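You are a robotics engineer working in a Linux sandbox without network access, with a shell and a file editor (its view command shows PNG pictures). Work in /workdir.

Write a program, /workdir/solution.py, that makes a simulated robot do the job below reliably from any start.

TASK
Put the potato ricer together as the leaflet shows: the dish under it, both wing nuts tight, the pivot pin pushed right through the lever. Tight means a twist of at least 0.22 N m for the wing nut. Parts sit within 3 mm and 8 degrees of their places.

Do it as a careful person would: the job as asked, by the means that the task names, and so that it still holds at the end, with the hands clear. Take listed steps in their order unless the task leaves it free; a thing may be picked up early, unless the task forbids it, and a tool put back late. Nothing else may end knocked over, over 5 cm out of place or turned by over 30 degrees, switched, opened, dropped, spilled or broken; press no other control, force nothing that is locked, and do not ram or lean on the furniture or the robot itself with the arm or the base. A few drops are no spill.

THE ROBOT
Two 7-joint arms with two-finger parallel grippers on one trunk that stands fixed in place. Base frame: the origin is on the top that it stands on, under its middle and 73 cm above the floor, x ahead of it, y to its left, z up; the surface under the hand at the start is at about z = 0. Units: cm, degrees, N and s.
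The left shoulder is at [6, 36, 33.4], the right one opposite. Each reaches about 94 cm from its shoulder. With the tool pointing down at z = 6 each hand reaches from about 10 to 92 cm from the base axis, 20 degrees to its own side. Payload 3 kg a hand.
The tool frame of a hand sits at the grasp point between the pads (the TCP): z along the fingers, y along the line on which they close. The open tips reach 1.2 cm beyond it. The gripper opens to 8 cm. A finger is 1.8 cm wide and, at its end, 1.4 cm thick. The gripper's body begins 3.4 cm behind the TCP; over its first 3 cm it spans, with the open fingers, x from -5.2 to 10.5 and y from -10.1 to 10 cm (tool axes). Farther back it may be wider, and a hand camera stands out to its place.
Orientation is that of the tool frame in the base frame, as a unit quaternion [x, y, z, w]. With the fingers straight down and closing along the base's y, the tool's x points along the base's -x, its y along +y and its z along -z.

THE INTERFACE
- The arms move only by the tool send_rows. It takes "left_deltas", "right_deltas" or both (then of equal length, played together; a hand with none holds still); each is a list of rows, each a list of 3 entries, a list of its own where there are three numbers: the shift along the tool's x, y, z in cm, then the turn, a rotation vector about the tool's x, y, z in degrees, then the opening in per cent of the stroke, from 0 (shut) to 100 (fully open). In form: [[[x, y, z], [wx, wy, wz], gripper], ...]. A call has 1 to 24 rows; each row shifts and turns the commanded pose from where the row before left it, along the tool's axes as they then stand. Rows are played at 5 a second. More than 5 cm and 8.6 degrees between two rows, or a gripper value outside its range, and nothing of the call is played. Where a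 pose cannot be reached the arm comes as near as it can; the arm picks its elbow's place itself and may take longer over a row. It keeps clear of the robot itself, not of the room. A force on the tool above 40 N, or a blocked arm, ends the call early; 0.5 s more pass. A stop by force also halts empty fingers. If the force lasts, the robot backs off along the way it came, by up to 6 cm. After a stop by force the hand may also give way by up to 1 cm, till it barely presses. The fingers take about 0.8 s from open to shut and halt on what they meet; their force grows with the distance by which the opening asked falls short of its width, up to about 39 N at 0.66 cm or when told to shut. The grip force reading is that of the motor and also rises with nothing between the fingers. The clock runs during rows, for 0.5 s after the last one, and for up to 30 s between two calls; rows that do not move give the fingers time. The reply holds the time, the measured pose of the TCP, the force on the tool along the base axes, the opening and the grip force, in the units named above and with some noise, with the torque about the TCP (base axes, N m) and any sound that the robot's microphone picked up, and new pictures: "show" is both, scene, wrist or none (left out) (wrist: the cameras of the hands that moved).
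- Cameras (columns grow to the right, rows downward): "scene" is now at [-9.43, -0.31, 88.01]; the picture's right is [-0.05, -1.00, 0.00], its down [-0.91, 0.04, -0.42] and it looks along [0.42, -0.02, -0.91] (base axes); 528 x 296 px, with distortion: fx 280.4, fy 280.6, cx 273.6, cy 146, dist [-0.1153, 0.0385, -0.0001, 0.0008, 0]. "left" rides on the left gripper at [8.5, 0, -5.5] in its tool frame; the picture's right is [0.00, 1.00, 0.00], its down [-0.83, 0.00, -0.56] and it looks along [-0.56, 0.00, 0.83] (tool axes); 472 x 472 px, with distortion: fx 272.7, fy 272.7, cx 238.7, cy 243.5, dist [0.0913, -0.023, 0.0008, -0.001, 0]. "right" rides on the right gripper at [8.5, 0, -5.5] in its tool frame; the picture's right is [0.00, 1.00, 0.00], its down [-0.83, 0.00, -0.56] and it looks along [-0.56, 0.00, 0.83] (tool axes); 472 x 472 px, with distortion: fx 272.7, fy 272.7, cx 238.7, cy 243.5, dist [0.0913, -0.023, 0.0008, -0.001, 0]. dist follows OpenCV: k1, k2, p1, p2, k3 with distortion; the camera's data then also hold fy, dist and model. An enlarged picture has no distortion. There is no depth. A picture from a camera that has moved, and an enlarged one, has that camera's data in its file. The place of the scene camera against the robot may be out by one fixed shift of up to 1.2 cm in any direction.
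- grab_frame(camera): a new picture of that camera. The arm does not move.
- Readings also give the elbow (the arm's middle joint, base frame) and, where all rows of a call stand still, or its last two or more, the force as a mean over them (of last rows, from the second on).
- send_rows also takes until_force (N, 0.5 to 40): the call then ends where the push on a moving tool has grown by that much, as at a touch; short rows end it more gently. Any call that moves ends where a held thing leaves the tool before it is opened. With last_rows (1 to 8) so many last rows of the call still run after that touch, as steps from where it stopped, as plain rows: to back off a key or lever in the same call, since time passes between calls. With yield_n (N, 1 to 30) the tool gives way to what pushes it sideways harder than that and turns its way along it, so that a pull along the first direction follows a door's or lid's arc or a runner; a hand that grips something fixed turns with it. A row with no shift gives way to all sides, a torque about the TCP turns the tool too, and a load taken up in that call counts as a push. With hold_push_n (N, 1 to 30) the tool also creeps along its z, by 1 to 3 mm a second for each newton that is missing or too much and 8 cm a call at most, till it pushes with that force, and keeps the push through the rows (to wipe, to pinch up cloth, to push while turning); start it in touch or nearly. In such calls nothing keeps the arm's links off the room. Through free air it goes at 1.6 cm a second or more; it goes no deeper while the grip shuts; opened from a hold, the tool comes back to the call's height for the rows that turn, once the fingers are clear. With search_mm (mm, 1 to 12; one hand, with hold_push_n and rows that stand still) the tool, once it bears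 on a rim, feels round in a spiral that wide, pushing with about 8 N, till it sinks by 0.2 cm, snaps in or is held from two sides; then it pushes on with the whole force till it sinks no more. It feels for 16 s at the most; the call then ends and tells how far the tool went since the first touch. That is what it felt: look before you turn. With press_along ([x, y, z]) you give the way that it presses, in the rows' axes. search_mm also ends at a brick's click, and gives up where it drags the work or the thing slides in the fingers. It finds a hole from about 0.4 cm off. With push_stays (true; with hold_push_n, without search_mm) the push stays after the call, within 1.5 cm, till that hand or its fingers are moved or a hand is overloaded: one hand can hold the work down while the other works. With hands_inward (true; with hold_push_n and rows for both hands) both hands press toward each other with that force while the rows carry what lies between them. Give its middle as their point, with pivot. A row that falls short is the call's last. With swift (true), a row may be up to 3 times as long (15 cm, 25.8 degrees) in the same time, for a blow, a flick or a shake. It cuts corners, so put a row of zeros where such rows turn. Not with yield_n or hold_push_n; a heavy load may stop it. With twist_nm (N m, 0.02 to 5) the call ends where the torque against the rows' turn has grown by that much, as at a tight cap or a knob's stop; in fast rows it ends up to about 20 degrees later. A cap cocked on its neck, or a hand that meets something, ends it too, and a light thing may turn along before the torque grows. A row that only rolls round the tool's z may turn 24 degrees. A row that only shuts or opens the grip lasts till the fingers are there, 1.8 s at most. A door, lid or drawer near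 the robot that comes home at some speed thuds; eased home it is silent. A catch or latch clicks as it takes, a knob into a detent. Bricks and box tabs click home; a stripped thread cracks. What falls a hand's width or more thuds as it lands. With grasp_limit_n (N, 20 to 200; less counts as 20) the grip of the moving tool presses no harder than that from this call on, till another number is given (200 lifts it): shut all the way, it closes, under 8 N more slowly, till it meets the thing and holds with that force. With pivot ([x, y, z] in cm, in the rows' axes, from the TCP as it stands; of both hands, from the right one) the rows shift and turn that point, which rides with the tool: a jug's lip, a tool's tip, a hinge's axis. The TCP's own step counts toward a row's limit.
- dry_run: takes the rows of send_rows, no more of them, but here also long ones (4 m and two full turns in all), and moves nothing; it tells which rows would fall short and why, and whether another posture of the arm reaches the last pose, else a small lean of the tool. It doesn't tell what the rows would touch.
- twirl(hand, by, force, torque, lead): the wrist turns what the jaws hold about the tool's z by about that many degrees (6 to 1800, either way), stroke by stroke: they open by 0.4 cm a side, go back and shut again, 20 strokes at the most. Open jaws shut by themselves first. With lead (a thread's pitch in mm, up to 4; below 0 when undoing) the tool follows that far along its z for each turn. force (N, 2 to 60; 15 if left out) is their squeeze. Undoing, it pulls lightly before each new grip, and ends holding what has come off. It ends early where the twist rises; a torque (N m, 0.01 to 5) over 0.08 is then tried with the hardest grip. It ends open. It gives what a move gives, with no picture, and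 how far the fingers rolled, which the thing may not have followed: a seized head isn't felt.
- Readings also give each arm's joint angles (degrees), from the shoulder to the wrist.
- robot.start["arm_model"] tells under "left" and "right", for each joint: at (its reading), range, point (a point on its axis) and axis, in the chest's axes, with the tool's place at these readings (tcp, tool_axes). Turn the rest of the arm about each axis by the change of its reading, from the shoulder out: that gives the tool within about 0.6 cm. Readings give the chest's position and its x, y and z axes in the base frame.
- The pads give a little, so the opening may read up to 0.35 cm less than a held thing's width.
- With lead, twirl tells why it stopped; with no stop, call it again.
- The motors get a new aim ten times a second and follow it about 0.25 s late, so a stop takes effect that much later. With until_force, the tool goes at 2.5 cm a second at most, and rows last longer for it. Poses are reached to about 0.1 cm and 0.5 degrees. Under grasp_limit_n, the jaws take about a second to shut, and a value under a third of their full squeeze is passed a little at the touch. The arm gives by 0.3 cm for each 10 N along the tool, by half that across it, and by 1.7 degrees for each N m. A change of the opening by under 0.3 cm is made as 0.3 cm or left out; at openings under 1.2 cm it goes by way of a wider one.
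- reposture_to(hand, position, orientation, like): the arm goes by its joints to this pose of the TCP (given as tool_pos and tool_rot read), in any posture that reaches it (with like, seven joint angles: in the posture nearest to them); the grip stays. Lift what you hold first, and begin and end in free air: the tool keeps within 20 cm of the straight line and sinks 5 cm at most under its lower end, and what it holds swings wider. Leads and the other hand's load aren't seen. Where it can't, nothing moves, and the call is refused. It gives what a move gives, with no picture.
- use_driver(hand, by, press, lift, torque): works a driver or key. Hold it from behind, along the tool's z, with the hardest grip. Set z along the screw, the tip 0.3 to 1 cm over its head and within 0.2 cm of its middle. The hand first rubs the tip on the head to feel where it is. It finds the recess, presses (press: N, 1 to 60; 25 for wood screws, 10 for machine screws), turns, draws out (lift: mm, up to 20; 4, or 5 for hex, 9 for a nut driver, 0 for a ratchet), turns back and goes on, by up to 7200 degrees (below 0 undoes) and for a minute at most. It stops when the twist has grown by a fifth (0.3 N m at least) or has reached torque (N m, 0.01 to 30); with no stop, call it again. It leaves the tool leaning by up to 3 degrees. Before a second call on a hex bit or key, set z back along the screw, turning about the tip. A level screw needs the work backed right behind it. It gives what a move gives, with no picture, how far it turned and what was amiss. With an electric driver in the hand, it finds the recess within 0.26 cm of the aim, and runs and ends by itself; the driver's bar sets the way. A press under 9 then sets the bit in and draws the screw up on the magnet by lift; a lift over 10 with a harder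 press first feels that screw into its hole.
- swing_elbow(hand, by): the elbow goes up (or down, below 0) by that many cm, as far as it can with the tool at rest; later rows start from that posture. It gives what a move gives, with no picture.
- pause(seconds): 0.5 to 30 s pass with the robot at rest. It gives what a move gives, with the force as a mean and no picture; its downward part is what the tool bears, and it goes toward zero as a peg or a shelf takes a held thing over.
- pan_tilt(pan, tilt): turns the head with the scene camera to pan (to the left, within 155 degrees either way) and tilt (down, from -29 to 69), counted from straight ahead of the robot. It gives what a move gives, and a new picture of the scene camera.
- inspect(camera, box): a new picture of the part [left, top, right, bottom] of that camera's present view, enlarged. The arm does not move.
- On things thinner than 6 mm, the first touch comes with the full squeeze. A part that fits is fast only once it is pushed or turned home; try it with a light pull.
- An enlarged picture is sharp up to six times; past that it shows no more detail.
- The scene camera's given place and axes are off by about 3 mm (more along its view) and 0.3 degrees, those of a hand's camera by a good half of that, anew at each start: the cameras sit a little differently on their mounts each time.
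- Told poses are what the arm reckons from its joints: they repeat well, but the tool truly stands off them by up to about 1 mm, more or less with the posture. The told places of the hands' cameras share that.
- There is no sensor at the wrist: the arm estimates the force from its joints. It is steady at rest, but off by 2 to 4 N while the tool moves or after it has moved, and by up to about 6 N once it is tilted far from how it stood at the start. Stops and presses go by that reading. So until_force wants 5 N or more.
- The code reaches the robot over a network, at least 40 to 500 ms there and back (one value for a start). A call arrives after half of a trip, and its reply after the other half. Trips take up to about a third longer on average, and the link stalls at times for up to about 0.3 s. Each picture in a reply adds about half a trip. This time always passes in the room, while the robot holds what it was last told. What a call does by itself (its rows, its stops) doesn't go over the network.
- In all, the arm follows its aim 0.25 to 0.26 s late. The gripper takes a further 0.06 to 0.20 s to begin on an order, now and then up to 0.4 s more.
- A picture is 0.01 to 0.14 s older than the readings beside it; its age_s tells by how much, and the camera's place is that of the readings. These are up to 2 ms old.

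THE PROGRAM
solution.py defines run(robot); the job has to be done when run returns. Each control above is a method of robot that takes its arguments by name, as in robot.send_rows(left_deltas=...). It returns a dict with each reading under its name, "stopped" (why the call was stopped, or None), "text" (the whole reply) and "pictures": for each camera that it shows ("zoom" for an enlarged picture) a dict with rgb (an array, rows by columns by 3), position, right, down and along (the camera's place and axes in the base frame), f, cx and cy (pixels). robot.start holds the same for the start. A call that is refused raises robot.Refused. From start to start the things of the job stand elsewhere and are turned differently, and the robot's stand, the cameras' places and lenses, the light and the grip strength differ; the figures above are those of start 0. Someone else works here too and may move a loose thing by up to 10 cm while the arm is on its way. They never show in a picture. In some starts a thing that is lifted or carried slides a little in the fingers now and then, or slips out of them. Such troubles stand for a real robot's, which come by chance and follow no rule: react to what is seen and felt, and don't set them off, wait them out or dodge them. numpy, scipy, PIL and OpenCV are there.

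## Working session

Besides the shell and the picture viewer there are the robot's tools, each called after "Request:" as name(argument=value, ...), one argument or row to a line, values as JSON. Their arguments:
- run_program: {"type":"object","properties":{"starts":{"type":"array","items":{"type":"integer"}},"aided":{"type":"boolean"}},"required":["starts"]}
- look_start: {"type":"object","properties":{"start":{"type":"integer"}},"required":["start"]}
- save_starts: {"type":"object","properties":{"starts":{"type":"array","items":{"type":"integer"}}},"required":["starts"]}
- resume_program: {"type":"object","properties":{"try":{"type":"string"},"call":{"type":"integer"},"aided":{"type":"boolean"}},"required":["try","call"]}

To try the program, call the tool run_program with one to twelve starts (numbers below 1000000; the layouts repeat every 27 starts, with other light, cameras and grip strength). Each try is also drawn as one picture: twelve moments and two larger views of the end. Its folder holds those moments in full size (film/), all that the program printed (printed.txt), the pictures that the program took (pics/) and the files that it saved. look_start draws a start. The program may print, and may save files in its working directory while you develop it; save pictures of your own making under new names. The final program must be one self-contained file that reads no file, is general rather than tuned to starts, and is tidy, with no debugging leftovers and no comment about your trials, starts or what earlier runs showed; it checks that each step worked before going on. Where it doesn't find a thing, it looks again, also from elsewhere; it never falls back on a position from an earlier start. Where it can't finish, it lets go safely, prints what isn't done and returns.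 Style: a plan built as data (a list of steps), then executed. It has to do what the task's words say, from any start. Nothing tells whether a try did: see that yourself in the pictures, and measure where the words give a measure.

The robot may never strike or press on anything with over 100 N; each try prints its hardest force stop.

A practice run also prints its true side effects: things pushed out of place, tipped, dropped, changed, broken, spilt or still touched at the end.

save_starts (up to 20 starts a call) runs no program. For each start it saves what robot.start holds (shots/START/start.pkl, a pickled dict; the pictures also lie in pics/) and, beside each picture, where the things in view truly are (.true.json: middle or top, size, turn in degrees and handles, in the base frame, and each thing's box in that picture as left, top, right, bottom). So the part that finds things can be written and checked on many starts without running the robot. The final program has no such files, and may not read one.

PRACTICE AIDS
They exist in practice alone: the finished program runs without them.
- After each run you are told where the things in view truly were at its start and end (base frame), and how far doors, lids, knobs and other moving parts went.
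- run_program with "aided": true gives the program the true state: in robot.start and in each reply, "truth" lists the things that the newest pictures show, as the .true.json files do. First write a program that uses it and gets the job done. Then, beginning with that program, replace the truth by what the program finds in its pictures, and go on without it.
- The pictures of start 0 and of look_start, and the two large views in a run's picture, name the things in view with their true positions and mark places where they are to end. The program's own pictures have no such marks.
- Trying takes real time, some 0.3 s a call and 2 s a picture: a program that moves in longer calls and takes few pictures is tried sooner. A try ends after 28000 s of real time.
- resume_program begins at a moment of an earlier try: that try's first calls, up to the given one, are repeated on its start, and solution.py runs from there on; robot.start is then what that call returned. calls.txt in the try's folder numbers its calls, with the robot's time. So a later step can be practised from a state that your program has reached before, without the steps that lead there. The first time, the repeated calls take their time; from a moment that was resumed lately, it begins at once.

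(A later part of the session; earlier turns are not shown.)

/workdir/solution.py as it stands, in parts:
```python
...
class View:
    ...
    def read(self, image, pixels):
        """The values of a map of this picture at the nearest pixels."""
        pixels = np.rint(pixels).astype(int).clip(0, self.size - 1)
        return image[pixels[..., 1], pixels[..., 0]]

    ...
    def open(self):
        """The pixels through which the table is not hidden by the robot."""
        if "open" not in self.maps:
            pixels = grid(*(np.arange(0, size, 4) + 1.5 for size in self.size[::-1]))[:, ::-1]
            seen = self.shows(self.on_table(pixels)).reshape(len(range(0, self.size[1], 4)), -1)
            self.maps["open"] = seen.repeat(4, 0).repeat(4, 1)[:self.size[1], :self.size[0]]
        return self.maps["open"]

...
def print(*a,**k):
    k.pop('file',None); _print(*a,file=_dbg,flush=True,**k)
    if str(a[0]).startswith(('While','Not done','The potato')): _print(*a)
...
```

```bash
cd /workdir; cat dev/src/d_space.py
```

```text
# ---------------------------------------------------------------- room to move

REST = np.array([0.3, -71.5, -13.2, 132.7, -6, 132.5, 20.4])
HAND_MARGIN = 0.35
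ARM_MARGIN = 1.5
ROUTE_MARGIN = 3.0
JOINT_MARGIN = 7.0
WALL_BEHIND_LEAFLET = 18.0
CLEAR_HEIGHT = 25.0

Way = namedtuple("Way", "cost side poses posture")


def cheapest(options):
    return min(filter(None, options), key=lambda option: option.cost, default=None)


class Thing:
    """A part of the kit, and where it was last seen or put."""

    def __init__(self, name, pose, model=None):
        self.name, self.model, self.pose = name, model or MODELS[name], pose
        self.fitted = self.lost = False

    def at(self, pose):
        return Thing(self.name, pose, self.model)

    def attitudes(self):
        return attitudes(self.name, self.model)

    def cloud(self):
        return carry(self.pose, self.model.cloud)

    def lookalikes(self):
        return [self.at(self.pose @ change) for change in LOOKALIKES.get(self.name, []) if abs(self.pose[2, 2]) > 0.9]

    def alike(self, pose):
        """The poses in which the part is placed just as it is in this one."""
        return [pose @ turn(Z, yaw) for yaw in range(0, 360, 360 // (self.model.symmetry or 18))]

    def nearest(self, pose, to):
        """Of the poses that are like this one, the one nearest to another."""
        yaw = yaw_of(inverse(pose) @ to)
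        period = 360 / (self.model.symmetry or 3600)
        return pose @ turn(Z, period * round(yaw / period))


class Room:
    """What is known of the table and of the arms. Caution is the share of the usual margins that the arms keep."""

    def __init__(self):
        self.things = []
        self.clutter = self.unusable = NOWHERE
        self.joints = {}
        self.mishaps = []
        self.refused = {side: [] for side in SIDES}
        self.caution = 1.0

    def named(self, name):
        return [thing for thing in self.things if thing.name == name]

    @property
    def stand(self):
        return self.named("stand")[0]

    @property
    def leaflet(self):
        return self.named("leaflet")[0]

    def put(self, thing, pose):
        """Note where a part is, with all that is fitted to it; what was taken for clutter there was the part itself."""
        if thing.name == "stand":
            pose = thing.nearest(pose, thing.pose)
            for each in self.fitted():
                each.pose = pose @ inverse(thing.pose) @ each.pose
        thing.pose, thing.lost = pose, False
        self.clutter = self.clutter[cKDTree(thing.cloud()[:, :2]).query(self.clutter[:, :2])[0] > 2.2]

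    def fitted(self):
        return [thing for thing in self.things if thing.fitted]

    def assembly(self):
        """The stand and all that is fitted to it, as one thing."""
        stand = self.stand
        parts = [each.model.moved(inverse(stand.pose) @ each.pose) for each in self.fitted()]
        return Thing("stand", stand.pose, joined([stand.model] + parts)) if parts else stand

    def loose(self):
        return [thing for thing in self.things if thing.name in GRIPS and not thing.fitted]

    def present(self, *but):
        return [thing for thing in self.things if not thing.lost and thing not in but]

    def wall_gap(self, points):
        """The wall is taken to stand close behind the leaflet."""
        if not self.named("leaflet"):
            return np.full(points.shape[:-1], np.inf)
        return WALL_BEHIND_LEAFLET - carry(inverse(self.leaflet.pose), points)[..., 1]

    def screens(self, eye):
        """Balls that cover what of the arms may hide something from a camera."""
        balls = np.vstack([np.c_[ball_centres(side, self.joints[side]), BALL_RADII] for side in SIDES])
        return balls[length(balls[:, :3] - eye) > balls[:, 3] + 12]


def other(side):
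    return SIDES[1 - SIDES.index(side)]


def ball_gap(centres, radii, others, other_radii):
    return (length(centres[..., :, None, :] - others[..., None, :, :]) - radii[:, None] - other_radii).min((-1, -2))


def corners(boxes):
    return np.array([corner for box in boxes for corner in itertools.product(*box)])


def tip_height(pose, opening):
    return carry(pose, corners(finger_boxes(opening)))[:, 2].min()


def box_gap(boxes, points):
    """Distance from each point to the nearest of some axis-parallel boxes."""
    boxes = np.array(boxes)
    return length(np.maximum(boxes[..., 0] - points[:, None], points[:, None] - boxes[..., 1]).clip(0)).min(1)


class Space:
    """The room that one arm has while the other one rests, or stays where it is."""

    def __init__(self, room, side, skip=(), other_rests=True):
        self.room, self.side = room, side
        self.points = np.vstack([room.clutter, FIXTURES.cloud] + [thing.cloud() for thing in room.present(*skip)])
        self.tree = cKDTree(self.points)
        joints = REST if other_rests else room.joints[other(side)]
        self.balls = np.vstack([KEEP_OUT, np.c_[ball_centres(other(side), joints), BALL_RADII]])

    def point_gap(self, points):
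        """Distance of points from the table, the wall and the things."""
        things = self.tree.query(points, distance_upper_bound=16)[0]
        return np.minimum(things, np.minimum(points[..., 2], self.room.wall_gap(points)))

    def hand_gap(self, pose, opening):
        boxes = HAND_BOXES + finger_boxes(opening)
        body = carry(pose, corners(HAND_BOXES))
        near = self.points[self.tree.query_ball_point(carry(pose, -6 * Z), 19)]
        robot = box_gap(boxes, carry(inverse(pose), self.balls[:, :3])) - self.balls[:, 3]
        return min(box_gap(boxes, carry(inverse(pose), near)).min(initial=5), robot.min() - 0.5,
                   body[:, 2].min(), self.room.wall_gap(body).min(), 5 if tip_height(pose, opening) > 0 else 0)

    def arm_gap(self, joints, whole=False):
        """Room left in each posture for the arm, or for the whole of arm and hand."""
        centres = ball_centres(self.side, joints)
        free, far = (slice(8, None), slice(15, None)) if whole else (LIMB, FOREARM_BALLS)
        room = (self.point_gap(centres[..., free, :]) - BALL_RADII[free]).min(-1)
        robot = ball_gap(centres[..., free, :], BALL_RADII[free], self.balls[:, :3], self.balls[:, 3])
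        own = ball_gap(centres[..., far, :], BALL_RADII[far], centres[..., COLUMN, :], BALL_RADII[COLUMN])
        refused = [np.abs(joints - posture).max(-1) / 10 for posture in self.room.refused[self.side]]
        return np.min([room, robot, own + ARM_MARGIN, *refused], 0)

    def own_hand_gap(self, pose, joints):
        """Room between the hand and its own arm's column, in each posture."""
        column = carry(inverse(pose), ball_centres(self.side, joints)[:, COLUMN].reshape(-1, 3))
        return (box_gap(HAND_BOXES, column).reshape(len(joints), -1) - BALL_RADII[COLUMN]).min(1)

    def follow(self, poses, opening):
        """The best way to go through tool poses in straight lines, or None."""
        chain, margin, hand, caution = [], np.inf, np.inf, self.room.caution
        for pose in poses[::-1]:
            hand = min(hand, self.hand_gap(pose, opening))
            if hand < caution * HAND_MARGIN:
                return None
        for pose in poses:
            found = postures(self.side, pose)
            found = found[joint_margin(found) > caution * JOINT_MARGIN]
            if not len(found):
                return None
            if chain:
                jumps = length(chain[-1][:, None] - found)
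                found = found[jumps.argmin(1)]
                size, angle = apart(poses[len(chain) - 1], pose)
                margin = np.where(jumps.min(1) < 20 + 5 * size + 1.5 * angle, margin, 0)
            chain.append(found)
            margin = np.minimum(margin, joint_margin(found))
        elbow = link_frames(chain[0])[0][2][:, 2]
        cost = (np.clip(30 - margin, 0, None) ** 2 / 25 + np.clip(52 - elbow, 0, None) / 2
                + np.abs(chain[0][:, [0, 2, 4]]).sum(1) / 30 + 4 * np.clip(1.5 - hand, 0, None) ** 2)
        cost += np.abs(chain[0] - self.room.joints[self.side]).max(1) / 30 + self.bad_luck(poses[-1])
        order = [index for index in np.argsort(cost) if margin[index] > caution * JOINT_MARGIN]
        keep = order[:8] + order[8::1 + int(len(order) * caution ** 2 / 16)]
        if not keep:
            return None
        gap = np.min([np.minimum(self.arm_gap(found[keep]), self.own_hand_gap(pose, found[keep]))
                      for pose, found in zip(poses, chain)], 0)
        cost = np.where(gap > caution * ARM_MARGIN, cost[keep] + np.clip(6 - gap, 0, None) ** 2 / 2, np.inf)
        return Way(cost.min(), self.side, poses, chain[0][keep[cost.argmin()]]) if np.isfinite(cost.min()) else None

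    def bad_luck(self, pose):
        """An extra cost for a pose like one in which this hand has failed before."""
        return 20 * sum(side == self.side and np.less(apart(pose, failed), (3.5, 25)).all()
                        for side, failed in self.room.mishaps)

    def from_above(self, ends, hover, opening):
        """The best way down to one of some tool poses, by way of a pose that much higher; or None."""
        ways = []
        for end in ends:
            poses = [shift(z=hover) @ end, end]
            way = self.follow(poses, opening)
            if way:
                higher = shift(z=max(hover + 3, CLEAR_HEIGHT - end[2, 3])) @ end
                ways += [way._replace(cost=way.cost + 5), self.follow([higher] + poses, opening)]
        return cheapest(ways)

    def sweep_gap(self, joints, load):
        """Room left in each posture for the arm, the hand and the points of what it holds; a low hand has less."""
        origins, axes = link_frames(joints)
        gaps = [self.arm_gap(joints, whole=True), ROUTE_MARGIN + (origins[-1][:, 2] - CLEAR_HEIGHT + 3) / 4]
        if len(load):
            held = (origins[-1][:, None] + load * MIRROR[self.side] @ np.swapaxes(axes[-1], 1, 2)) * MIRROR[self.side]
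            column, none = ball_centres(self.side, joints)[:, COLUMN], np.zeros(len(load))
            gaps += [self.point_gap(held).min(1), ball_gap(held, none, column, BALL_RADII[COLUMN]),
                     ball_gap(held, none, self.balls[:, :3], self.balls[:, 3])]
        return np.min(gaps, 0)

    def leg_is_clear(self, start, end, load, gaining=False):
        """Whether the joints can go straight from start to end, the tool staying near its own straight line.
        A tight spot may only be left, or come to unless the leg has to gain room."""
        travel = np.abs(end - start).max()
        share = np.linspace(0, 1, 3 + int(travel / 4))
        joints = start + share[:, None] * (end - start)
        tool = link_frames(joints)[0][-1]
        straying = length(tool - tool[0] - share[:, None] * (tool[-1] - tool[0])).max()
        if straying > 16 or tool[:, 2].min() < min(tool[0, 2], tool[-1, 2]) - (0.6 if len(load) else 3.5):
            return False
        gap = self.sweep_gap(joints, load)
        wanted = np.minimum(gap[0] + share * travel / 15, np.inf if gaining else gap[-1] + (1 - share) * travel / 15)
        return bool((gap >= np.minimum(ROUTE_MARGIN, wanted - 0.3)).all())

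    def waypoints(self, start, end):
        """Postures to try on the way between two others: first likely ones, then any."""
        found = [REST]
        for share, rise, pull in itertools.product((0, 0.5, 1), (10, 20), (0, 0.6)):
            joints = start + share * (end - start)
            pose = tool_pose(self.side, joints)
            out = (pose[:3, 3] - SHOULDER * MIRROR[self.side]) * (1, 1, 0)
            options = postures(self.side, frame(unit(out) * (45 - length(out)) * pull + rise * Z) @ pose)
            found += sorted(options, key=lambda each: length(each - joints))[:1]
        chance = np.random.default_rng(len(self.room.mishaps))
        found += [chance.normal(middle, 30) for _ in range(250) for middle in (start, end, REST)]
        return [start] + [joints.clip(JOINT_LOW + JOINT_MARGIN, JOINT_HIGH - JOINT_MARGIN) for joints in found]

    def grow(self, tree, target, load):
        """Extend the nearest of some paths toward a posture, as far as there is room: the new path."""
        path = tree[length(np.array([each[-1] for each in tree]) - target).argmin()]
        for joints in np.linspace(path[-1], target, 2 + int(np.abs(target - path[-1]).max() / 20))[1:]:
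            if not self.leg_is_clear(path[-1], joints, load, gaining=True):
                break
            path = path + [joints]
            tree.append(path)
        return path

    def route(self, start, end, load):
        """The postures by way of which the arm gets from start to end."""
        if self.leg_is_clear(start, end, load):
            return [end]
        trees = [[start]], [[end]]
        for target, (first, second) in itertools.product(self.waypoints(start, end), (trees[::-1], trees)):
            there = self.grow(first, target, load)
            back = self.grow(second, there[-1], load)
            if np.allclose(there[-1], back[-1]):
                path, route = (there + back[-2::-1])[::1 if first is trees[0] else -1], []
                while len(path) > 1:
                    reachable = (index for index in range(len(path) - 1, 1, -1)
                                 if self.leg_is_clear(path[0], path[index], load))
                    path = path[next(reachable, 1):]
                    route.append(path[0])
                return route
        raise NoRoom(f"no free way for the {self.side} arm")
```

```bash
cd /workdir; cat dev/src/e_view.py dev/src/f_find.py
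```

```text
# ---------------------------------------------------------------- pictures

class View:
    """A picture, its camera, and what of the robot stands in its way."""

    def __init__(self, picture, pose=None, balls=np.zeros((0, 4)), hand=()):
        self.rgb = picture["rgb"].astype(np.float32)
        axes = np.array([picture[key] for key in ("right", "down", "along")]).T
        self.pose = frame(picture["position"], axes) if pose is None else pose
        self.focus = np.array([picture["f"], picture.get("fy", picture["f"])])
        self.centre = np.array([picture["cx"], picture["cy"]])
        self.distortion = picture.get("dist")
        self.size = np.array(self.rgb.shape[1::-1])
        self.blank = self.rgb.max(-1) < 0
        self.balls, self.hand = balls, hand
        self.extent, self.maps = None, {}

    @property
    def eye(self):
        return self.pose[:3, 3]

    def scale(self, point):
        """Pixels to the cm at a point."""
        return self.focus[0] / max(1.0, (point - self.eye) @ self.pose[:3, 2])

    def project(self, points):
        local = (points - self.eye) @ self.pose[:3, :3]
        slopes = local[..., :2] / np.maximum(local[..., 2:], 1e-3)
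        if self.distortion is not None:
            square = np.minimum((slopes ** 2).sum(-1, keepdims=True), 2.5)
            slopes = slopes * (1 + self.distortion[0] * square + self.distortion[1] * square ** 2)
        return self.centre + self.focus * slopes

    def read(self, image, pixels):
        """The values of a map of this picture at the nearest pixels."""
        pixels = np.rint(pixels).astype(int).clip(0, self.size - 1)
        return image[pixels[..., 1], pixels[..., 0]]

    def sample(self, pixels):
        pixels = pixels.astype(np.float32)
        return cv2.remap(self.rgb, pixels[..., 0], pixels[..., 1], cv2.INTER_LINEAR, borderMode=cv2.BORDER_REPLICATE)

    def shows(self, points, things=()):
        """Which points lie in the picture, with neither the robot nor one of the things before them."""
        pixels = self.project(points)
        seen = ((pixels >= 3) & (pixels <= self.size - 4)).all(-1) & ~self.read(self.blank, pixels)
        rays = self.eye - points
        for x, y, z, radius in self.balls:
            share = ((((x, y, z) - points) * rays).sum(-1) / (rays ** 2).sum(-1)).clip(0, 1)
            seen &= length(points + share[:, None] * rays - (x, y, z)) > radius
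        seen &= ~touches(self.hand, points, rays, 0)
        for thing in things:
            seen &= ~touches(thing.model.shapes, carry(inverse(thing.pose), points), rays @ thing.pose[:3, :3], -0.02)
        return seen

    def open(self):
        """The pixels through which the table is not hidden by the robot."""
        if "open" not in self.maps:
            pixels = grid(*(np.arange(0, size, 4) + 1.5 for size in self.size[::-1]))[:, ::-1]
            seen = self.shows(self.on_table(pixels)).reshape(len(range(0, self.size[1], 4)), -1)
            self.maps["open"] = seen.repeat(4, 0).repeat(4, 1)[:self.size[1], :self.size[0]]
        return self.maps["open"]

    def on_table(self, pixels):
        rays = np.c_[(pixels - self.centre) / self.focus, np.ones(len(pixels))] @ self.pose[:3, :3].T
        return self.eye + rays * (self.eye[2] / np.maximum(-rays[:, 2:], 1e-3))

    def grain(self, blur):
        """The direction of the edge at each pixel as a complex number of twice its angle, near 0 where there is none."""
        blur = max(0.8, round(2 * blur) / 2)
        if blur not in self.maps:
            width = min(2.5, 0.5 + 0.4 * blur)
            smooth = cv2.GaussianBlur(self.rgb, (0, 0), width)
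            slope = cv2.Sobel(smooth, cv2.CV_32F, 1, 0) + 1j * cv2.Sobel(smooth, cv2.CV_32F, 0, 1)
            steep = np.sqrt((np.abs(slope) ** 2).sum(-1)) + 1e-3
            ridge = (steep - 0.8 * cv2.GaussianBlur(steep, (0, 0), 3.5 * width)).clip(0) ** 2
            floor = (1.2 * np.median(steep[~self.blank][::7]) + 8 / width) ** 2
            grain = (slope ** 2).sum(-1) / steep ** 2 * ridge / (ridge + floor) * ~self.blank
            grain = cv2.GaussianBlur(grain.real, (0, 0), 0.6 * blur) + 1j * cv2.GaussianBlur(grain.imag, (0, 0), 0.6 * blur)
            self.maps[blur] = grain / np.hypot(np.abs(grain), 0.45 * width / blur)
        return self.maps[blur]

    def paint(self, name):
        """Which pixels could be of this colour or pattern."""
        if name not in self.maps:
            red, green, blue = np.moveaxis(np.log(cv2.GaussianBlur(self.rgb, (0, 0), 1) + 10), -1, 0)
            scale = np.clip(self.scale(self.on_table(self.size[None] / 2)[0]), 3, 100)
            coarse = cv2.resize(self.rgb.max(-1).clip(0, 255).astype(np.uint8), None, fx=1 / scale, fy=1 / scale)
            usual = cv2.resize(cv2.medianBlur(coarse, 13), tuple(self.size)) if self.extent else np.percentile(coarse, 65)
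            bright = np.maximum(red, blue) - np.log(usual + 10.0)
            grey = (np.abs(red - green - 0.05) < 0.25) & (np.abs(blue - green + 0.2) < 0.28)
            grain = self.grain(1)
            busy = cv2.blur(np.abs(grain), (int(7 * scale),) * 2)
            local = cv2.blur(np.dstack([np.abs(grain), grain.real, grain.imag]), (int(1.5 * scale),) * 2)
            self.maps.update(red=red - green > 0.5, blue=blue - red > 0.05, black=grey & (bright < -0.55),
                             brass=(blue - green < -0.7) & (red - green < 0.5), grey=grey, print=grey & (busy > 0.12),
                             holes=local[..., 0] - length(local[..., 1:]) > 0.15)
        return self.maps[name]

    def covered(self, things, grow):
        """The pixels taken up by things, and those within grow cm of them."""
        mask = np.zeros(self.blank.shape, np.uint8)
        for thing in things:
            width = 1 + int(2 * grow * self.scale(thing.pose[:3, 3]))
            for shape in thing.model.shapes:
                pixels = self.project(carry(thing.pose @ shape.pose, shape.edges(1e3 * Z, 0.7)[:, :3]))
                hull = cv2.convexHull(pixels.clip(-5e3, 5e3).round().astype(np.int32))
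                cv2.fillConvexPoly(mask, hull, 1)
                cv2.polylines(mask, [hull], True, 1, width)
        return mask > 0


def plan_view(tiles, low, high, scale):
    """Pictures taken from one place, joined into one that looks straight down on the table from there."""
    eye = tiles[0].eye
    columns, rows = np.arange(high[1], low[1], -1 / scale), np.arange(high[0], low[0], -1 / scale)
    view = View(dict(rgb=np.zeros((len(rows), len(columns), 3)), position=eye, right=-Y, down=-X, along=-Z,
                     f=scale * eye[2], cx=(high[1] - eye[1]) * scale, cy=(high[0] - eye[0]) * scale),
                balls=tiles[0].balls, hand=tiles[0].hand)
    weights = np.zeros(view.blank.shape, np.float32)
    for tile in tiles:
        tile_lens, own_lens = (np.array([[each.focus[0], 0, each.centre[0]], [0, each.focus[1], each.centre[1]], Z])
                               for each in (tile, view))
        warp = tile_lens @ tile.pose[:3, :3].T @ view.pose[:3, :3] @ np.linalg.inv(own_lens)
        pixels = grid(*(np.arange(size) for size in tile.blank.shape)).reshape(*tile.blank.shape, 2)
        ramp = np.minimum(pixels, np.array(tile.blank.shape) - 1 - pixels).min(-1).clip(0, 25).astype(np.float32)
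        rgb, weight = (cv2.warpPerspective(image, warp, tuple(view.size), flags=cv2.INTER_LINEAR | cv2.WARP_INVERSE_MAP)
                       for image in (tile.rgb, ramp))
        shared = (weights > 0) & (weight > 0)
        if shared.sum() > 200:
            rgb *= np.median(view.rgb[shared] / weights[shared, None] / (rgb[shared] + 0.5), axis=0)
        view.rgb += weight[..., None] * rgb
        weights += weight
    view.extent = tuple(zip(low, high))
    view.rgb /= np.maximum(weights, 1e-6)[..., None]
    view.blank = cv2.dilate(np.uint8(weights == 0), np.ones((7, 7))) > 0
    return view


# ---------------------------------------------------------------- fitting a part to a picture

class Outline:
    """The edges of a thing that a picture can show."""

    def __init__(self, view, thing, others=(), spacing=5):
        self.view = view
        self.scale = view.scale(carry(thing.pose, thing.model.middle))
        points, directions = thing.model.edges(carry(inverse(thing.pose), view.eye), max(0.1, spacing / self.scale))
        seen = view.shows(carry(thing.pose, points), [each for each in others if each is not thing])
        self.points, self.directions = points[seen], directions[seen]
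        self.share = seen.sum() / max(1, len(seen))

    def project(self, pose):
        """Pixels, unit normals and weights of the edge points; edges that run along the view count little."""
        pixels = self.view.project(carry(pose, self.points))
        along = (self.view.project(carry(pose, self.points + 0.01 * self.directions)) - pixels) / 0.01
        return pixels, unit(along)[:, ::-1] * (1, -1), np.minimum(1, length(along) / self.scale)

    def agreement(self, pose, blur=1.0, shifts=np.zeros((1, 3))):
        """How well the picture's edges follow the outline, from 0 to 1, for each shift of the pose."""
        _, normals, weights = self.project(pose)
        pixels = self.view.project(carry(pose, self.points) + shifts[:, None])
        found = self.view.read(self.view.grain(blur), pixels)
        return (found @ (weights * (normals[:, 0] - 1j * normals[:, 1]) ** 2)).real / max(weights.sum(), 1e-6)

    def search(self, pose, reach):
        """The best pose within a reach along the part's x, y and z and in degrees about its z."""
        arc = np.radians(length(self.points[:, :2]).max())
        reach = np.multiply(reach, (1, 1, 1, arc))
        while True:
            step = max(reach.max() / 7, 1.2 / self.scale)
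            *offsets, arcs = [step * np.arange(-count, count + 1) for count in np.round(reach / step)]
            shifts = grid(*offsets) @ pose[:3, :3].T
            turned = [pose @ turn(Z, yaw) for yaw in arcs / arc]
            scores = np.array([self.agreement(each, 0.7 * step * self.scale, shifts) for each in turned])
            which, where = np.unravel_index(scores.argmax(), scores.shape)
            pose = frame(shifts[where]) @ turned[which]
            if step < max(0.08, 2.5 / self.scale):
                return pose
            reach = np.minimum(reach, 1.5 * step)

    def crossings(self, pose, stride):
        """Where the picture has edges across each edge point, in cm, and how clear they are."""
        pixels, normals, weights = self.project(pose)
        across = np.arange(-9, 10)[:, None] * stride * self.scale * normals[:, None]
        profile = sum(self.view.sample(pixels[:, None] + across + side * normals[:, None, ::-1] * (1, -1))
                      for side in (-2, -1, 0, 1, 2)) / 5
        slope = length(profile[:, 2:] - profile[:, :-2])
        before, here, after = slope[:, :-2], slope[:, 1:-1], slope[:, 2:]
        places = np.arange(-7, 8) + ((after - before) / np.maximum(4 * here - 2 * before - 2 * after, 1e-6)).clip(-0.5, 0.5)
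        floor = 3 * np.percentile(slope, 25) + 2
        clear = here ** 2 / (here ** 2 + floor ** 2) * np.sqrt(here / (here.max(1, keepdims=True) + 1e-6))
        rates = np.array([((self.view.project(carry(pose @ twist(0.01 * step), self.points)) - pixels) * normals).sum(1)
                          for step in np.eye(6)]).T / 0.01 / self.scale
        return places * stride, clear * ((here >= before) & (here > after)), weights, rates

    def refine(self, pose, expected, doubt):
        """The pose that fits best, given the standard deviations of the expected one."""
        stride = max(0.018, 0.7 / self.scale)
        prior = np.diag(1 / np.square(doubt))
        for widths in ((5, 4, 3, 3), (3, 2.5, 2, 2, 1.6, 1.6)):
            places, clear, weights, rates = self.crossings(pose, stride)
            offset, step = untwist(inverse(expected) @ pose), np.zeros(6)
            for width in widths:
                votes = clear * np.exp(-0.5 * ((places - (rates @ step)[:, None]) / (width * stride)) ** 2)
                total = votes.sum(1) + 1e-9
                trust = weights * total / (total + 0.15) * 15 / len(weights) / (1.5 * stride) ** 2
                information = rates.T @ (trust[:, None] * rates)
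                step = np.linalg.solve(information + prior,
                                       rates.T @ (trust * (votes * places).sum(1) / total) - prior @ offset)
            pose = pose @ twist(step)
        return pose


# ---------------------------------------------------------------- finding parts

Match = namedtuple("Match", "score pose")
NO_MATCH = Match(0.0, None)
ON_TABLE = np.array([1, 1, 0.15, 0.3, 0.3, 6])
PERCHED = np.array([0.6, 0.6, 0.6, 6, 6, 6])
CLUTTER_HEIGHT = 7.0


def best(matches):
    return max(matches, key=lambda match: match.score, default=NO_MATCH)


def fit(view, thing, others, reach, doubt, certain=False):
    """The thing's pose in a picture, and how well the picture bears it out, from 0 to 1. Unless it is certain to be
    there, its colours count too, and how much of it shows."""
    model, trial = thing.model, thing.at(thing.pose)
    others = [each for each in others if each is not thing]
    for settle in (lambda: outline.search(trial.pose, reach), lambda: outline.refine(trial.pose, thing.pose, doubt)):
        outline = Outline(view, trial, others)
        if len(outline.points) < 8:
            return Match(0.0, thing.pose)
        trial.pose = settle()
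    agreement = outline.agreement(trial.pose, 0.8 + 0.03 * outline.scale)[0]
    if certain:
        return Match(agreement * min(1, len(outline.points) / 40), trial.pose)
    points = trial.cloud()
    seen = view.shows(points, others + [trial])
    colours = [view.read(view.paint(paint), view.project(points[seen & (model.paints == paint)]))
               for paint in {shape.paint for shape in model.shapes[:2]}]
    colour = min([each.mean() for each in colours if len(each)], default=0.5)
    return Match(agreement * min(1, 0.2 + 1.5 * colour) * min(1, 0.3 + outline.share), trial.pose)


def fit_resting(view, thing, others, distance, angle):
    """The same for a part that rests on the table, within a distance and a turn of where it is thought to be."""
    rest, model = min(thing.attitudes(), key=lambda each: length(each[0][2, :3] - thing.pose[2, :3]))
    lying = Thing(thing.name, level(thing.pose @ inverse(rest)), model)
    score, pose = fit(view, lying, [each for each in others if each is not thing],
                      (distance, distance, 0, angle * bool(model.symmetry)), ON_TABLE)
    return Match(score, level(pose) @ rest)


def fit_propped(view, thing):
    """The same for a part that seems to lie flat, but may have one side up on something else, which is less likely."""
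    middle, matches = carry(thing.pose, thing.model.middle), []
    for way, tilt in itertools.product(range(0, 360, 45), (9, 20)):
        pose = frame(middle, rotation(rotation(Z, way) @ X, tilt)) @ frame(-middle) @ thing.pose
        rise = -carry(pose, thing.model.cloud)[:, 2].min() * (view.eye - middle) / (view.eye - middle)[2]
        matches.append(fit(view, thing.at(frame(rise) @ pose), [], (1, 1, 0.8, 5 * bool(thing.model.symmetry)), PERCHED))
    score, pose = best(matches)
    return Match(0.9 * score, pose)


def fit_held(view, thing, others, tool, slide, swivel=6, yaws=(0,), leans=(0,), rolls=(0,)):
    """The same for a part in the fingers, which may have slid on the pads by so much along and across the line of
    sight. It may also have turned about its own axis, leant to one pad and rolled between them by some angles."""
    hold = inverse(tool) @ thing.pose
    sight = carry(inverse(tool), view.eye) - carry(hold, thing.model.middle)
    jaws, matches = turn(Y, np.degrees(np.arctan2(-sight[2], sight[0]))) @ turn(X, 90), []
    for yaw, lean, roll in itertools.product(yaws, leans, rolls):
        inside = inverse(jaws) @ turn(X, lean) @ hold @ turn(Z, yaw)
        start = Thing(thing.name, tool @ jaws @ turn(Z, roll), thing.model.moved(inside))
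        doubt = np.r_[0.6 * np.array(slide), 0.12, 1.2, 2, swivel / 1.2]
        score, pose = fit(view, start, others, (*slide, 0.2, swivel), doubt, certain=True)
        matches.append(Match(score, pose @ inside))
    return best(matches)


def perforation(view, thing):
    """How clearly a picture has the outermost ring of the sieve's holes in its place, with plain floor round it."""
    def ripple(radius):
        ring = carry(thing.pose, circle(radius, 0.3 * (thing.pose[2, 2] > 0), 0.12)[None, :, :3])
        return np.abs(np.diff(np.log(view.sample(view.project(ring)).sum(-1) + 30))).mean()

    return ripple(2.68) - ripple(3.05) if thing.name == "sieve" else 0


def scan(view, model, known, count):
    """The poses on the table where a plan view looks most like the top of a part."""
    scale = view.scale(np.zeros(3))
    step = max(model.radius / 14, 2 / scale)
    points, directions = model.edges(1e3 * Z, 2.5 * step)
    top = ~touches(model.shapes, points + 0.1 * Z, 0 * points + 99 * Z, 0.02) & (np.abs(directions[:, 2]) < 0.9)
    points, directions = points[top], directions[top]
    patch = model.cloud[model.paints == model.paints[0]]
    patch = patch[::1 + len(patch) // 16]
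    bare = view.open() & ~view.covered(known, 0.2)
    grain, painted = view.grain(0.7 * step * scale) * bare, view.paint(model.paints[0]) & bare
    detail = np.abs(view.grain(1)) * bare
    spots = grid(*(np.arange(low, high, step) for low, high in view.extent), [0])
    pixels, size = view.project(spots + model.middle[2] * Z), (int(2 * model.radius * scale),) * 2
    busy, coloured = (view.read(cv2.boxFilter(np.float32(each), -1, size, normalize=False), pixels) / scale
                      for each in (detail, painted))
    sweep = 360 / model.symmetry if model.symmetry else 1
    yaws = spaced(0, sweep, np.degrees(1.7 * step / model.radius))
    spots = spots[(busy > 0.3 * len(points) * step) & (coloured > model.radius * scale / 2)]
    scores = np.zeros((len(spots), len(yaws)))
    batches = np.array_split(np.arange(len(spots)), 1 + len(spots) // 2000)
    for (index, yaw), batch in itertools.product(enumerate(yaws), batches):
        edge, ahead, inside, outside = (each @ rotation(Z, yaw).T for each in (
            points, points + 0.01 * directions, patch, model.surroundings[::2]))
        likely = batch[view.read(painted, view.project(inside + spots[batch, None])).mean(1) > 0.25]
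        here = spots[likely, None]
        pixels = view.project(edge + here)
        along = unit(view.project(ahead + here) - pixels)
        match = (view.read(grain, pixels) * (along[..., 1] + 1j * along[..., 0]) ** 2).real.mean(1)
        around = 1 - view.read(detail, view.project(outside + here)).mean(1)
        scores[likely, index] = match / (0.4 + 0.6 * view.read(bare, pixels).mean(1)) * around ** (6 / model.radius)
    poses = []
    while len(poses) < count and scores.size and scores.max() > 0:
        where, which = np.unravel_index(scores.argmax(), scores.shape)
        poses.append(flat(*spots[where, :2], yaws[which]))
        turned = np.abs((yaws - yaws[which] + sweep / 2) % sweep - sweep / 2)
        scores[np.ix_(length(spots - spots[where]) < model.radius, (turned < 60) | (model.symmetry != 1))] = 0
    return poses, step


def specks(view, known, count):
    """The spots where a plan view shows something small and grey by itself, with sharp edges in all directions."""
    def spread(image, size):
        return cv2.GaussianBlur(np.float32(image), (0, 0), size * scale)

    scale = view.scale(np.zeros(3))
    grey = np.log(cv2.GaussianBlur(view.rgb, (0, 0), 0.8).sum(-1) + 30)
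    slope = cv2.Sobel(grey, cv2.CV_32F, 1, 0) + 1j * cv2.Sobel(grey, cv2.CV_32F, 0, 1)
    slope *= view.open() & ~view.covered(known, 0.6)
    grain = slope ** 2 / (np.abs(slope) + 1e-6)
    near, wide = (spread(np.abs(slope), size) - np.hypot(spread(grain.real, size), spread(grain.imag, size))
                  for size in (0.7, 2.5))
    strength = near / (wide + 0.05) * np.minimum(1, 5 * spread(view.paint("grey"), 0.7))
    peaks = np.argwhere((strength == cv2.dilate(strength, np.ones((int(4 * scale),) * 2))) & (strength > 0.1))
    spots = view.on_table(peaks[np.argsort(-strength[tuple(peaks.T)])[:count], ::-1])
    return spots + (view.eye - spots) / view.eye[2]


def turned_starts(thing, spot, ways):
    """A part at a spot on the table in all the ways in which it can lie, roughly."""
    return [thing.at(flat(*spot[:2], yaw) @ rest) for rest, model in ways
            for yaw in range(0, 360 // (model.symmetry or 360), 36)]


def isolation(view, thing, known):
    """How bare the table is round a thing, from 0 to 1."""
    band = view.covered([thing], 2) & ~view.covered([thing, *known], 0.7) & view.open()
    return 1 - np.abs(view.grain(1)[band]).sum() / (1 + band.sum())


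def overlap(thing, points):
    """The share of a part that lies over some points, or of these that lie under it, whichever is greater."""
    own, points = thing.cloud()[:, :2], points[:, :2]
    return max((cKDTree(first).query(second, distance_upper_bound=0.5)[0] < 0.5).mean()
               for first, second in ((own, points), (points, own)))


def is_mistaken(thing, known):
    """Whether a part is seen where a fixture or a known thing is; it may lie across a part of other colours."""
    taken = [each.cloud() for each in known if each.name not in GRIPS or set(thing.model.paints) & set(each.model.paints)]
    return any(overlap(thing, points) > 0.3 for points in taken + [FIXTURES.cloud[FIXTURES.cloud[:, 2] < 4]])


def rate(view, starts, known, distance, angle):
    """How well a plan view bears out a part that lies by itself on the table, near one of some poses."""
    score, pose = best(fit_resting(view, thing, known, distance, angle) for thing in starts)
    found = starts[0].at(pose)
    return Match(score * isolation(view, found, known) ** min(3, 12 / found.model.radius), pose)


def candidates(view, thing, known, ways):
    """Where a plan view may show a part, resting in one of some ways, apart from the known things."""
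    found = []
    if thing.name == "nut":
        found += [rate(view, turned_starts(thing, spot, ways), known, 1.4, 20) for spot in specks(view, known, 4)]
    else:
        for rest, model in ways:
            poses, step = scan(view, model, known, 4)
            found += [rate(view, [thing.at(pose @ rest)], known, 1.5 * step, np.degrees(2 * step / model.radius))
                      for pose in poses]
    return [match for match in found if not is_mistaken(thing.at(match.pose), known)]


def confirm(views, thing, known):
    """How well all the views that show its place bear out a part; those from near by count most."""
    weights = [view.shows(thing.cloud(), known).mean() ** 2 * 40 / view.eye[2] for view in views]
    votes, pose = 0.0, None
    for index in np.argsort(weights)[::-1]:
        view, weight = views[index], weights[index]
        if weight > 0.05:
            distance = 1.5 if pose is None or view.eye[2] > 60 else 0.5
            start = thing if pose is None else thing.at(pose)
            match = rate(view, [start], known, distance, 30 / thing.model.radius)
            votes, pose = votes + weight * match.score, match.pose if pose is None else pose
    return Match(votes / (sum(weights) + 0.15), thing.pose if pose is None else pose)


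def identify(views, thing, known, ways, likelihood):
    """The places that the views bear out for a part, the best first, given how likely each is beforehand."""
    def weighed(match):
        return Match(match.score * likelihood(match.pose), match.pose)

    found = sorted((weighed(match) for view in views for match in candidates(view, thing, known, ways)),
                   key=lambda match: -match.score)
    chosen = []
    for match in found:
        gaps = [apart(match.pose, each.nearest(each.pose, match.pose)) for each in chosen]
        if match.score > 0.4 * found[0].score and not any(np.less(gap, (1.5, 15)).all() for gap in gaps):
            chosen.append(thing.at(match.pose))
    rivals = [each for first in chosen[:6] for each in first.lookalikes() if tilt_of(each.pose) < 20]
    rated = [weighed(confirm(views, each, known)) for each in chosen[:6] + rivals]
    print("identify", thing.name, " ".join("%.2f@%.0f,%.0f/%.0f" % (m.score, *m.pose[:2, 3], tilt_of(m.pose)) for m in sorted(rated, key=lambda m: -m.score)[:3]))  # DEBUG
    return sorted(rated, key=lambda match: -match.score)


def chart(views, things):
    """Points that stand for whatever else is on the table, and the spots where nothing can be put down. A narrow mark
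    by itself and without colour is taken for a shadow; what stands as far back as the leaflet is taken to be as tall."""
    xs, ys = np.arange(-10.0, 76), np.arange(-90.0, 91)
    cells = grid(xs, ys, [0])
    plain, busy, tinted, beside = np.zeros((4, len(cells)), bool)
    for view in views:
        seen, pixels, known = view.shows(cells), view.project(cells), view.covered(things, 1.8)
        marks = (np.abs(view.grain(1)) > 0.6) | ~view.paint("grey") | view.paint("black"), ~view.paint("grey")
        marked, coloured = (view.read(cv2.blur(np.float32(each & ~known & view.open()), (19, 19)) > 0.12, pixels)
                            for each in marks)
        unknown = seen & ~view.read(known, pixels)
        plain |= unknown & ~marked
        busy |= unknown & marked
        tinted |= unknown & coloured
        beside |= seen & view.read(view.covered([each for each in things if each.name != "leaflet"], 1.8), pixels)
    tinted, broad, busy = (cv2.morphologyEx(np.uint8(each & ~plain).reshape(len(xs), -1), cv2.MORPH_OPEN,
                                            np.ones((size, size))) for each, size in ((tinted, 3), (busy, 5), (busy, 3)))
    busy = (busy & cv2.dilate(tinted | broad, np.ones((17, 17)))).ravel() > 0
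    leaflet = next(each for each in things if each.name == "leaflet")
    tops = (1.75 * carry(inverse(leaflet.pose), cells)[:, 1]).clip(CLUTTER_HEIGHT, leaflet.model.high[2] + 1)
    clutter = [cells[busy] + share * np.outer(tops[busy], Z) for share in (1, 0.75, 0.5, 0.25)]
    return np.vstack(clutter), cells[busy | ~(plain | beside)]
```

```bash
cd /workdir; cat > dev/final.sh <<'E'
cd /workdir; cat dev/src/*.py | grep -v '# DEBUG$' > solution.py; python3 -m py_compile solution.py && wc -l solution.py
awk 'length>120{print FILENAME":"NR": "length": "$0}' solution.py
python3 - <<'P'
import ast,re,collections
src=open('/workdir/solution.py').read(); tree=ast.parse(src)
words=collections.Counter(re.findall(r'[A-Za-z_]\w*',src))
for n in ast.walk(tree):
    if isinstance(n,(ast.FunctionDef,ast.ClassDef)) and words[n.name]<2 and not n.name.startswith('__') and n.name!='run': print('unused def',n.name)
    if isinstance(n,ast.FunctionDef):
        st={x.id for x in ast.walk(n) if isinstance(x,ast.Name) and isinstance(x.ctx,ast.Store)}|{a.arg for a in n.args.args}
        ld={x.id for x in ast.walk(n) if isinstance(x,ast.Name) and isinstance(x.ctx,ast.Load)}
        for v in st-ld-{'_','self'}: print('unused',v,'in',n.name)
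for n in tree.body:
    if isinstance(n,ast.Assign):
        for x in ast.walk(n.targets[0]):
            if isinstance(x,ast.Name) and words[x.id]<2: print('unused const',x.id)
for a in {x.attr for x in ast.walk(tree) if isinstance(x,ast.Attribute) and isinstance(x.ctx,ast.Store)}-{x.attr for x in ast.walk(tree) if isinstance(x,ast.Attribute) and isinstance(x.ctx,ast.Load)}: print('unused attr',a)
P
grep -nE 'mark\(|note\("|DEBUG|checkpoint|truth|open\(.+\)' solution.py
E
bash dev/final.sh
```

```text
2327 solution.py
solution.py:835: 121:         """The direction of the edge at each pixel as a complex number of twice its angle, near 0 where there is none."""
solution.py:845: 124:             grain = cv2.GaussianBlur(grain.real, (0, 0), 0.6 * blur) + 1j * cv2.GaussianBlur(grain.imag, (0, 0), 0.6 * blur)
solution.py:855: 122:             usual = cv2.resize(cv2.medianBlur(coarse, 13), tuple(self.size)) if self.extent else np.percentile(coarse, 65)
solution.py:956: 124:         places = np.arange(-7, 8) + ((after - before) / np.maximum(4 * here - 2 * before - 2 * after, 1e-6)).clip(-0.5, 0.5)
solution.py:1030: 121:         matches.append(fit(view, thing.at(frame(rise) @ pose), [], (1, 1, 0.8, 5 * bool(thing.model.symmetry)), PERCHED))
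solution.py:1138: 122:     taken = [each.cloud() for each in known if each.name not in GRIPS or set(thing.model.paints) & set(each.model.paints)]
solution.py:1195: 121:     by itself and without colour is taken for a shadow; what stands as far back as the leaflet is taken to be as tall."""
solution.py:1210: 121:                                             np.ones((size, size))) for each, size in ((tinted, 3), (busy, 5), (busy, 3)))
solution.py:1548: 125:         if max(view.shows(thing.cloud(), known).mean() for view in views) > 0.9 and confirm(views, thing, known).score < 0.1:
solution.py:1603: 121:         match = fit(arm.look(thing.cloud(), 1.5), thing, others, (0.7, 0.7, 0, 2 * bool(thing.model.symmetry)), ON_STAND)
solution.py:1607: 126:             match = best(fit(view, thing, others, size * np.array([1, 1, 0, 4]), ON_STAND * (size, size, 1, 1, 1, size), True)
solution.py:2096: 123:         to pass a shoulder, or be let go for a fall, so far over its seat; stopped within slack, it slides on by itself."""
solution.py:2286: 121:     return Step(title, Job.fit_part, dict(name=name, seat=SEATS[name], entry=entry, guide=(guide, SEATS[guide]), **more))
unused eye in edges
unused score in calibrate
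822:    def open(self):
1068:    bare = view.open() & ~view.covered(known, 0.2)
1107:    slope *= view.open() & ~view.covered(known, 0.6)
1202:        marked, coloured = (view.read(cv2.blur(np.float32(each & ~known & view.open()), (19, 19)) > 0.12, pixels)
```

```bash
cd /workdir; grep -h '^mount' runs/04[0-6]*/dbg.txt runs/03*/dbg.txt | awk '{print $NF}' | sort -n | awk '{a[NR]=$1} END{print NR, a[1],a[2],a[3],a[int(NR/10)],a[int(NR/2)],a[NR]}'; cat dev/ed.py
```

```text
106 0.2 0.3 0.3 0.39 0.49 0.57
def _p(f): return '/workdir/dev/src/'+f+('' if f.endswith('.py') else '.py')
def sub(f,a,b):
    s=open(_p(f)).read(); assert s.count(a)==1,(f,a,s.count(a)); open(_p(f),'w').write(s.replace(a,b))
def cut(f,a,b,new):
    s=open(_p(f)).read(); i=s.index(a); j=s.index(b,i+1) if b else len(s); open(_p(f),'w').write(s[:i]+new+s[j:])
```

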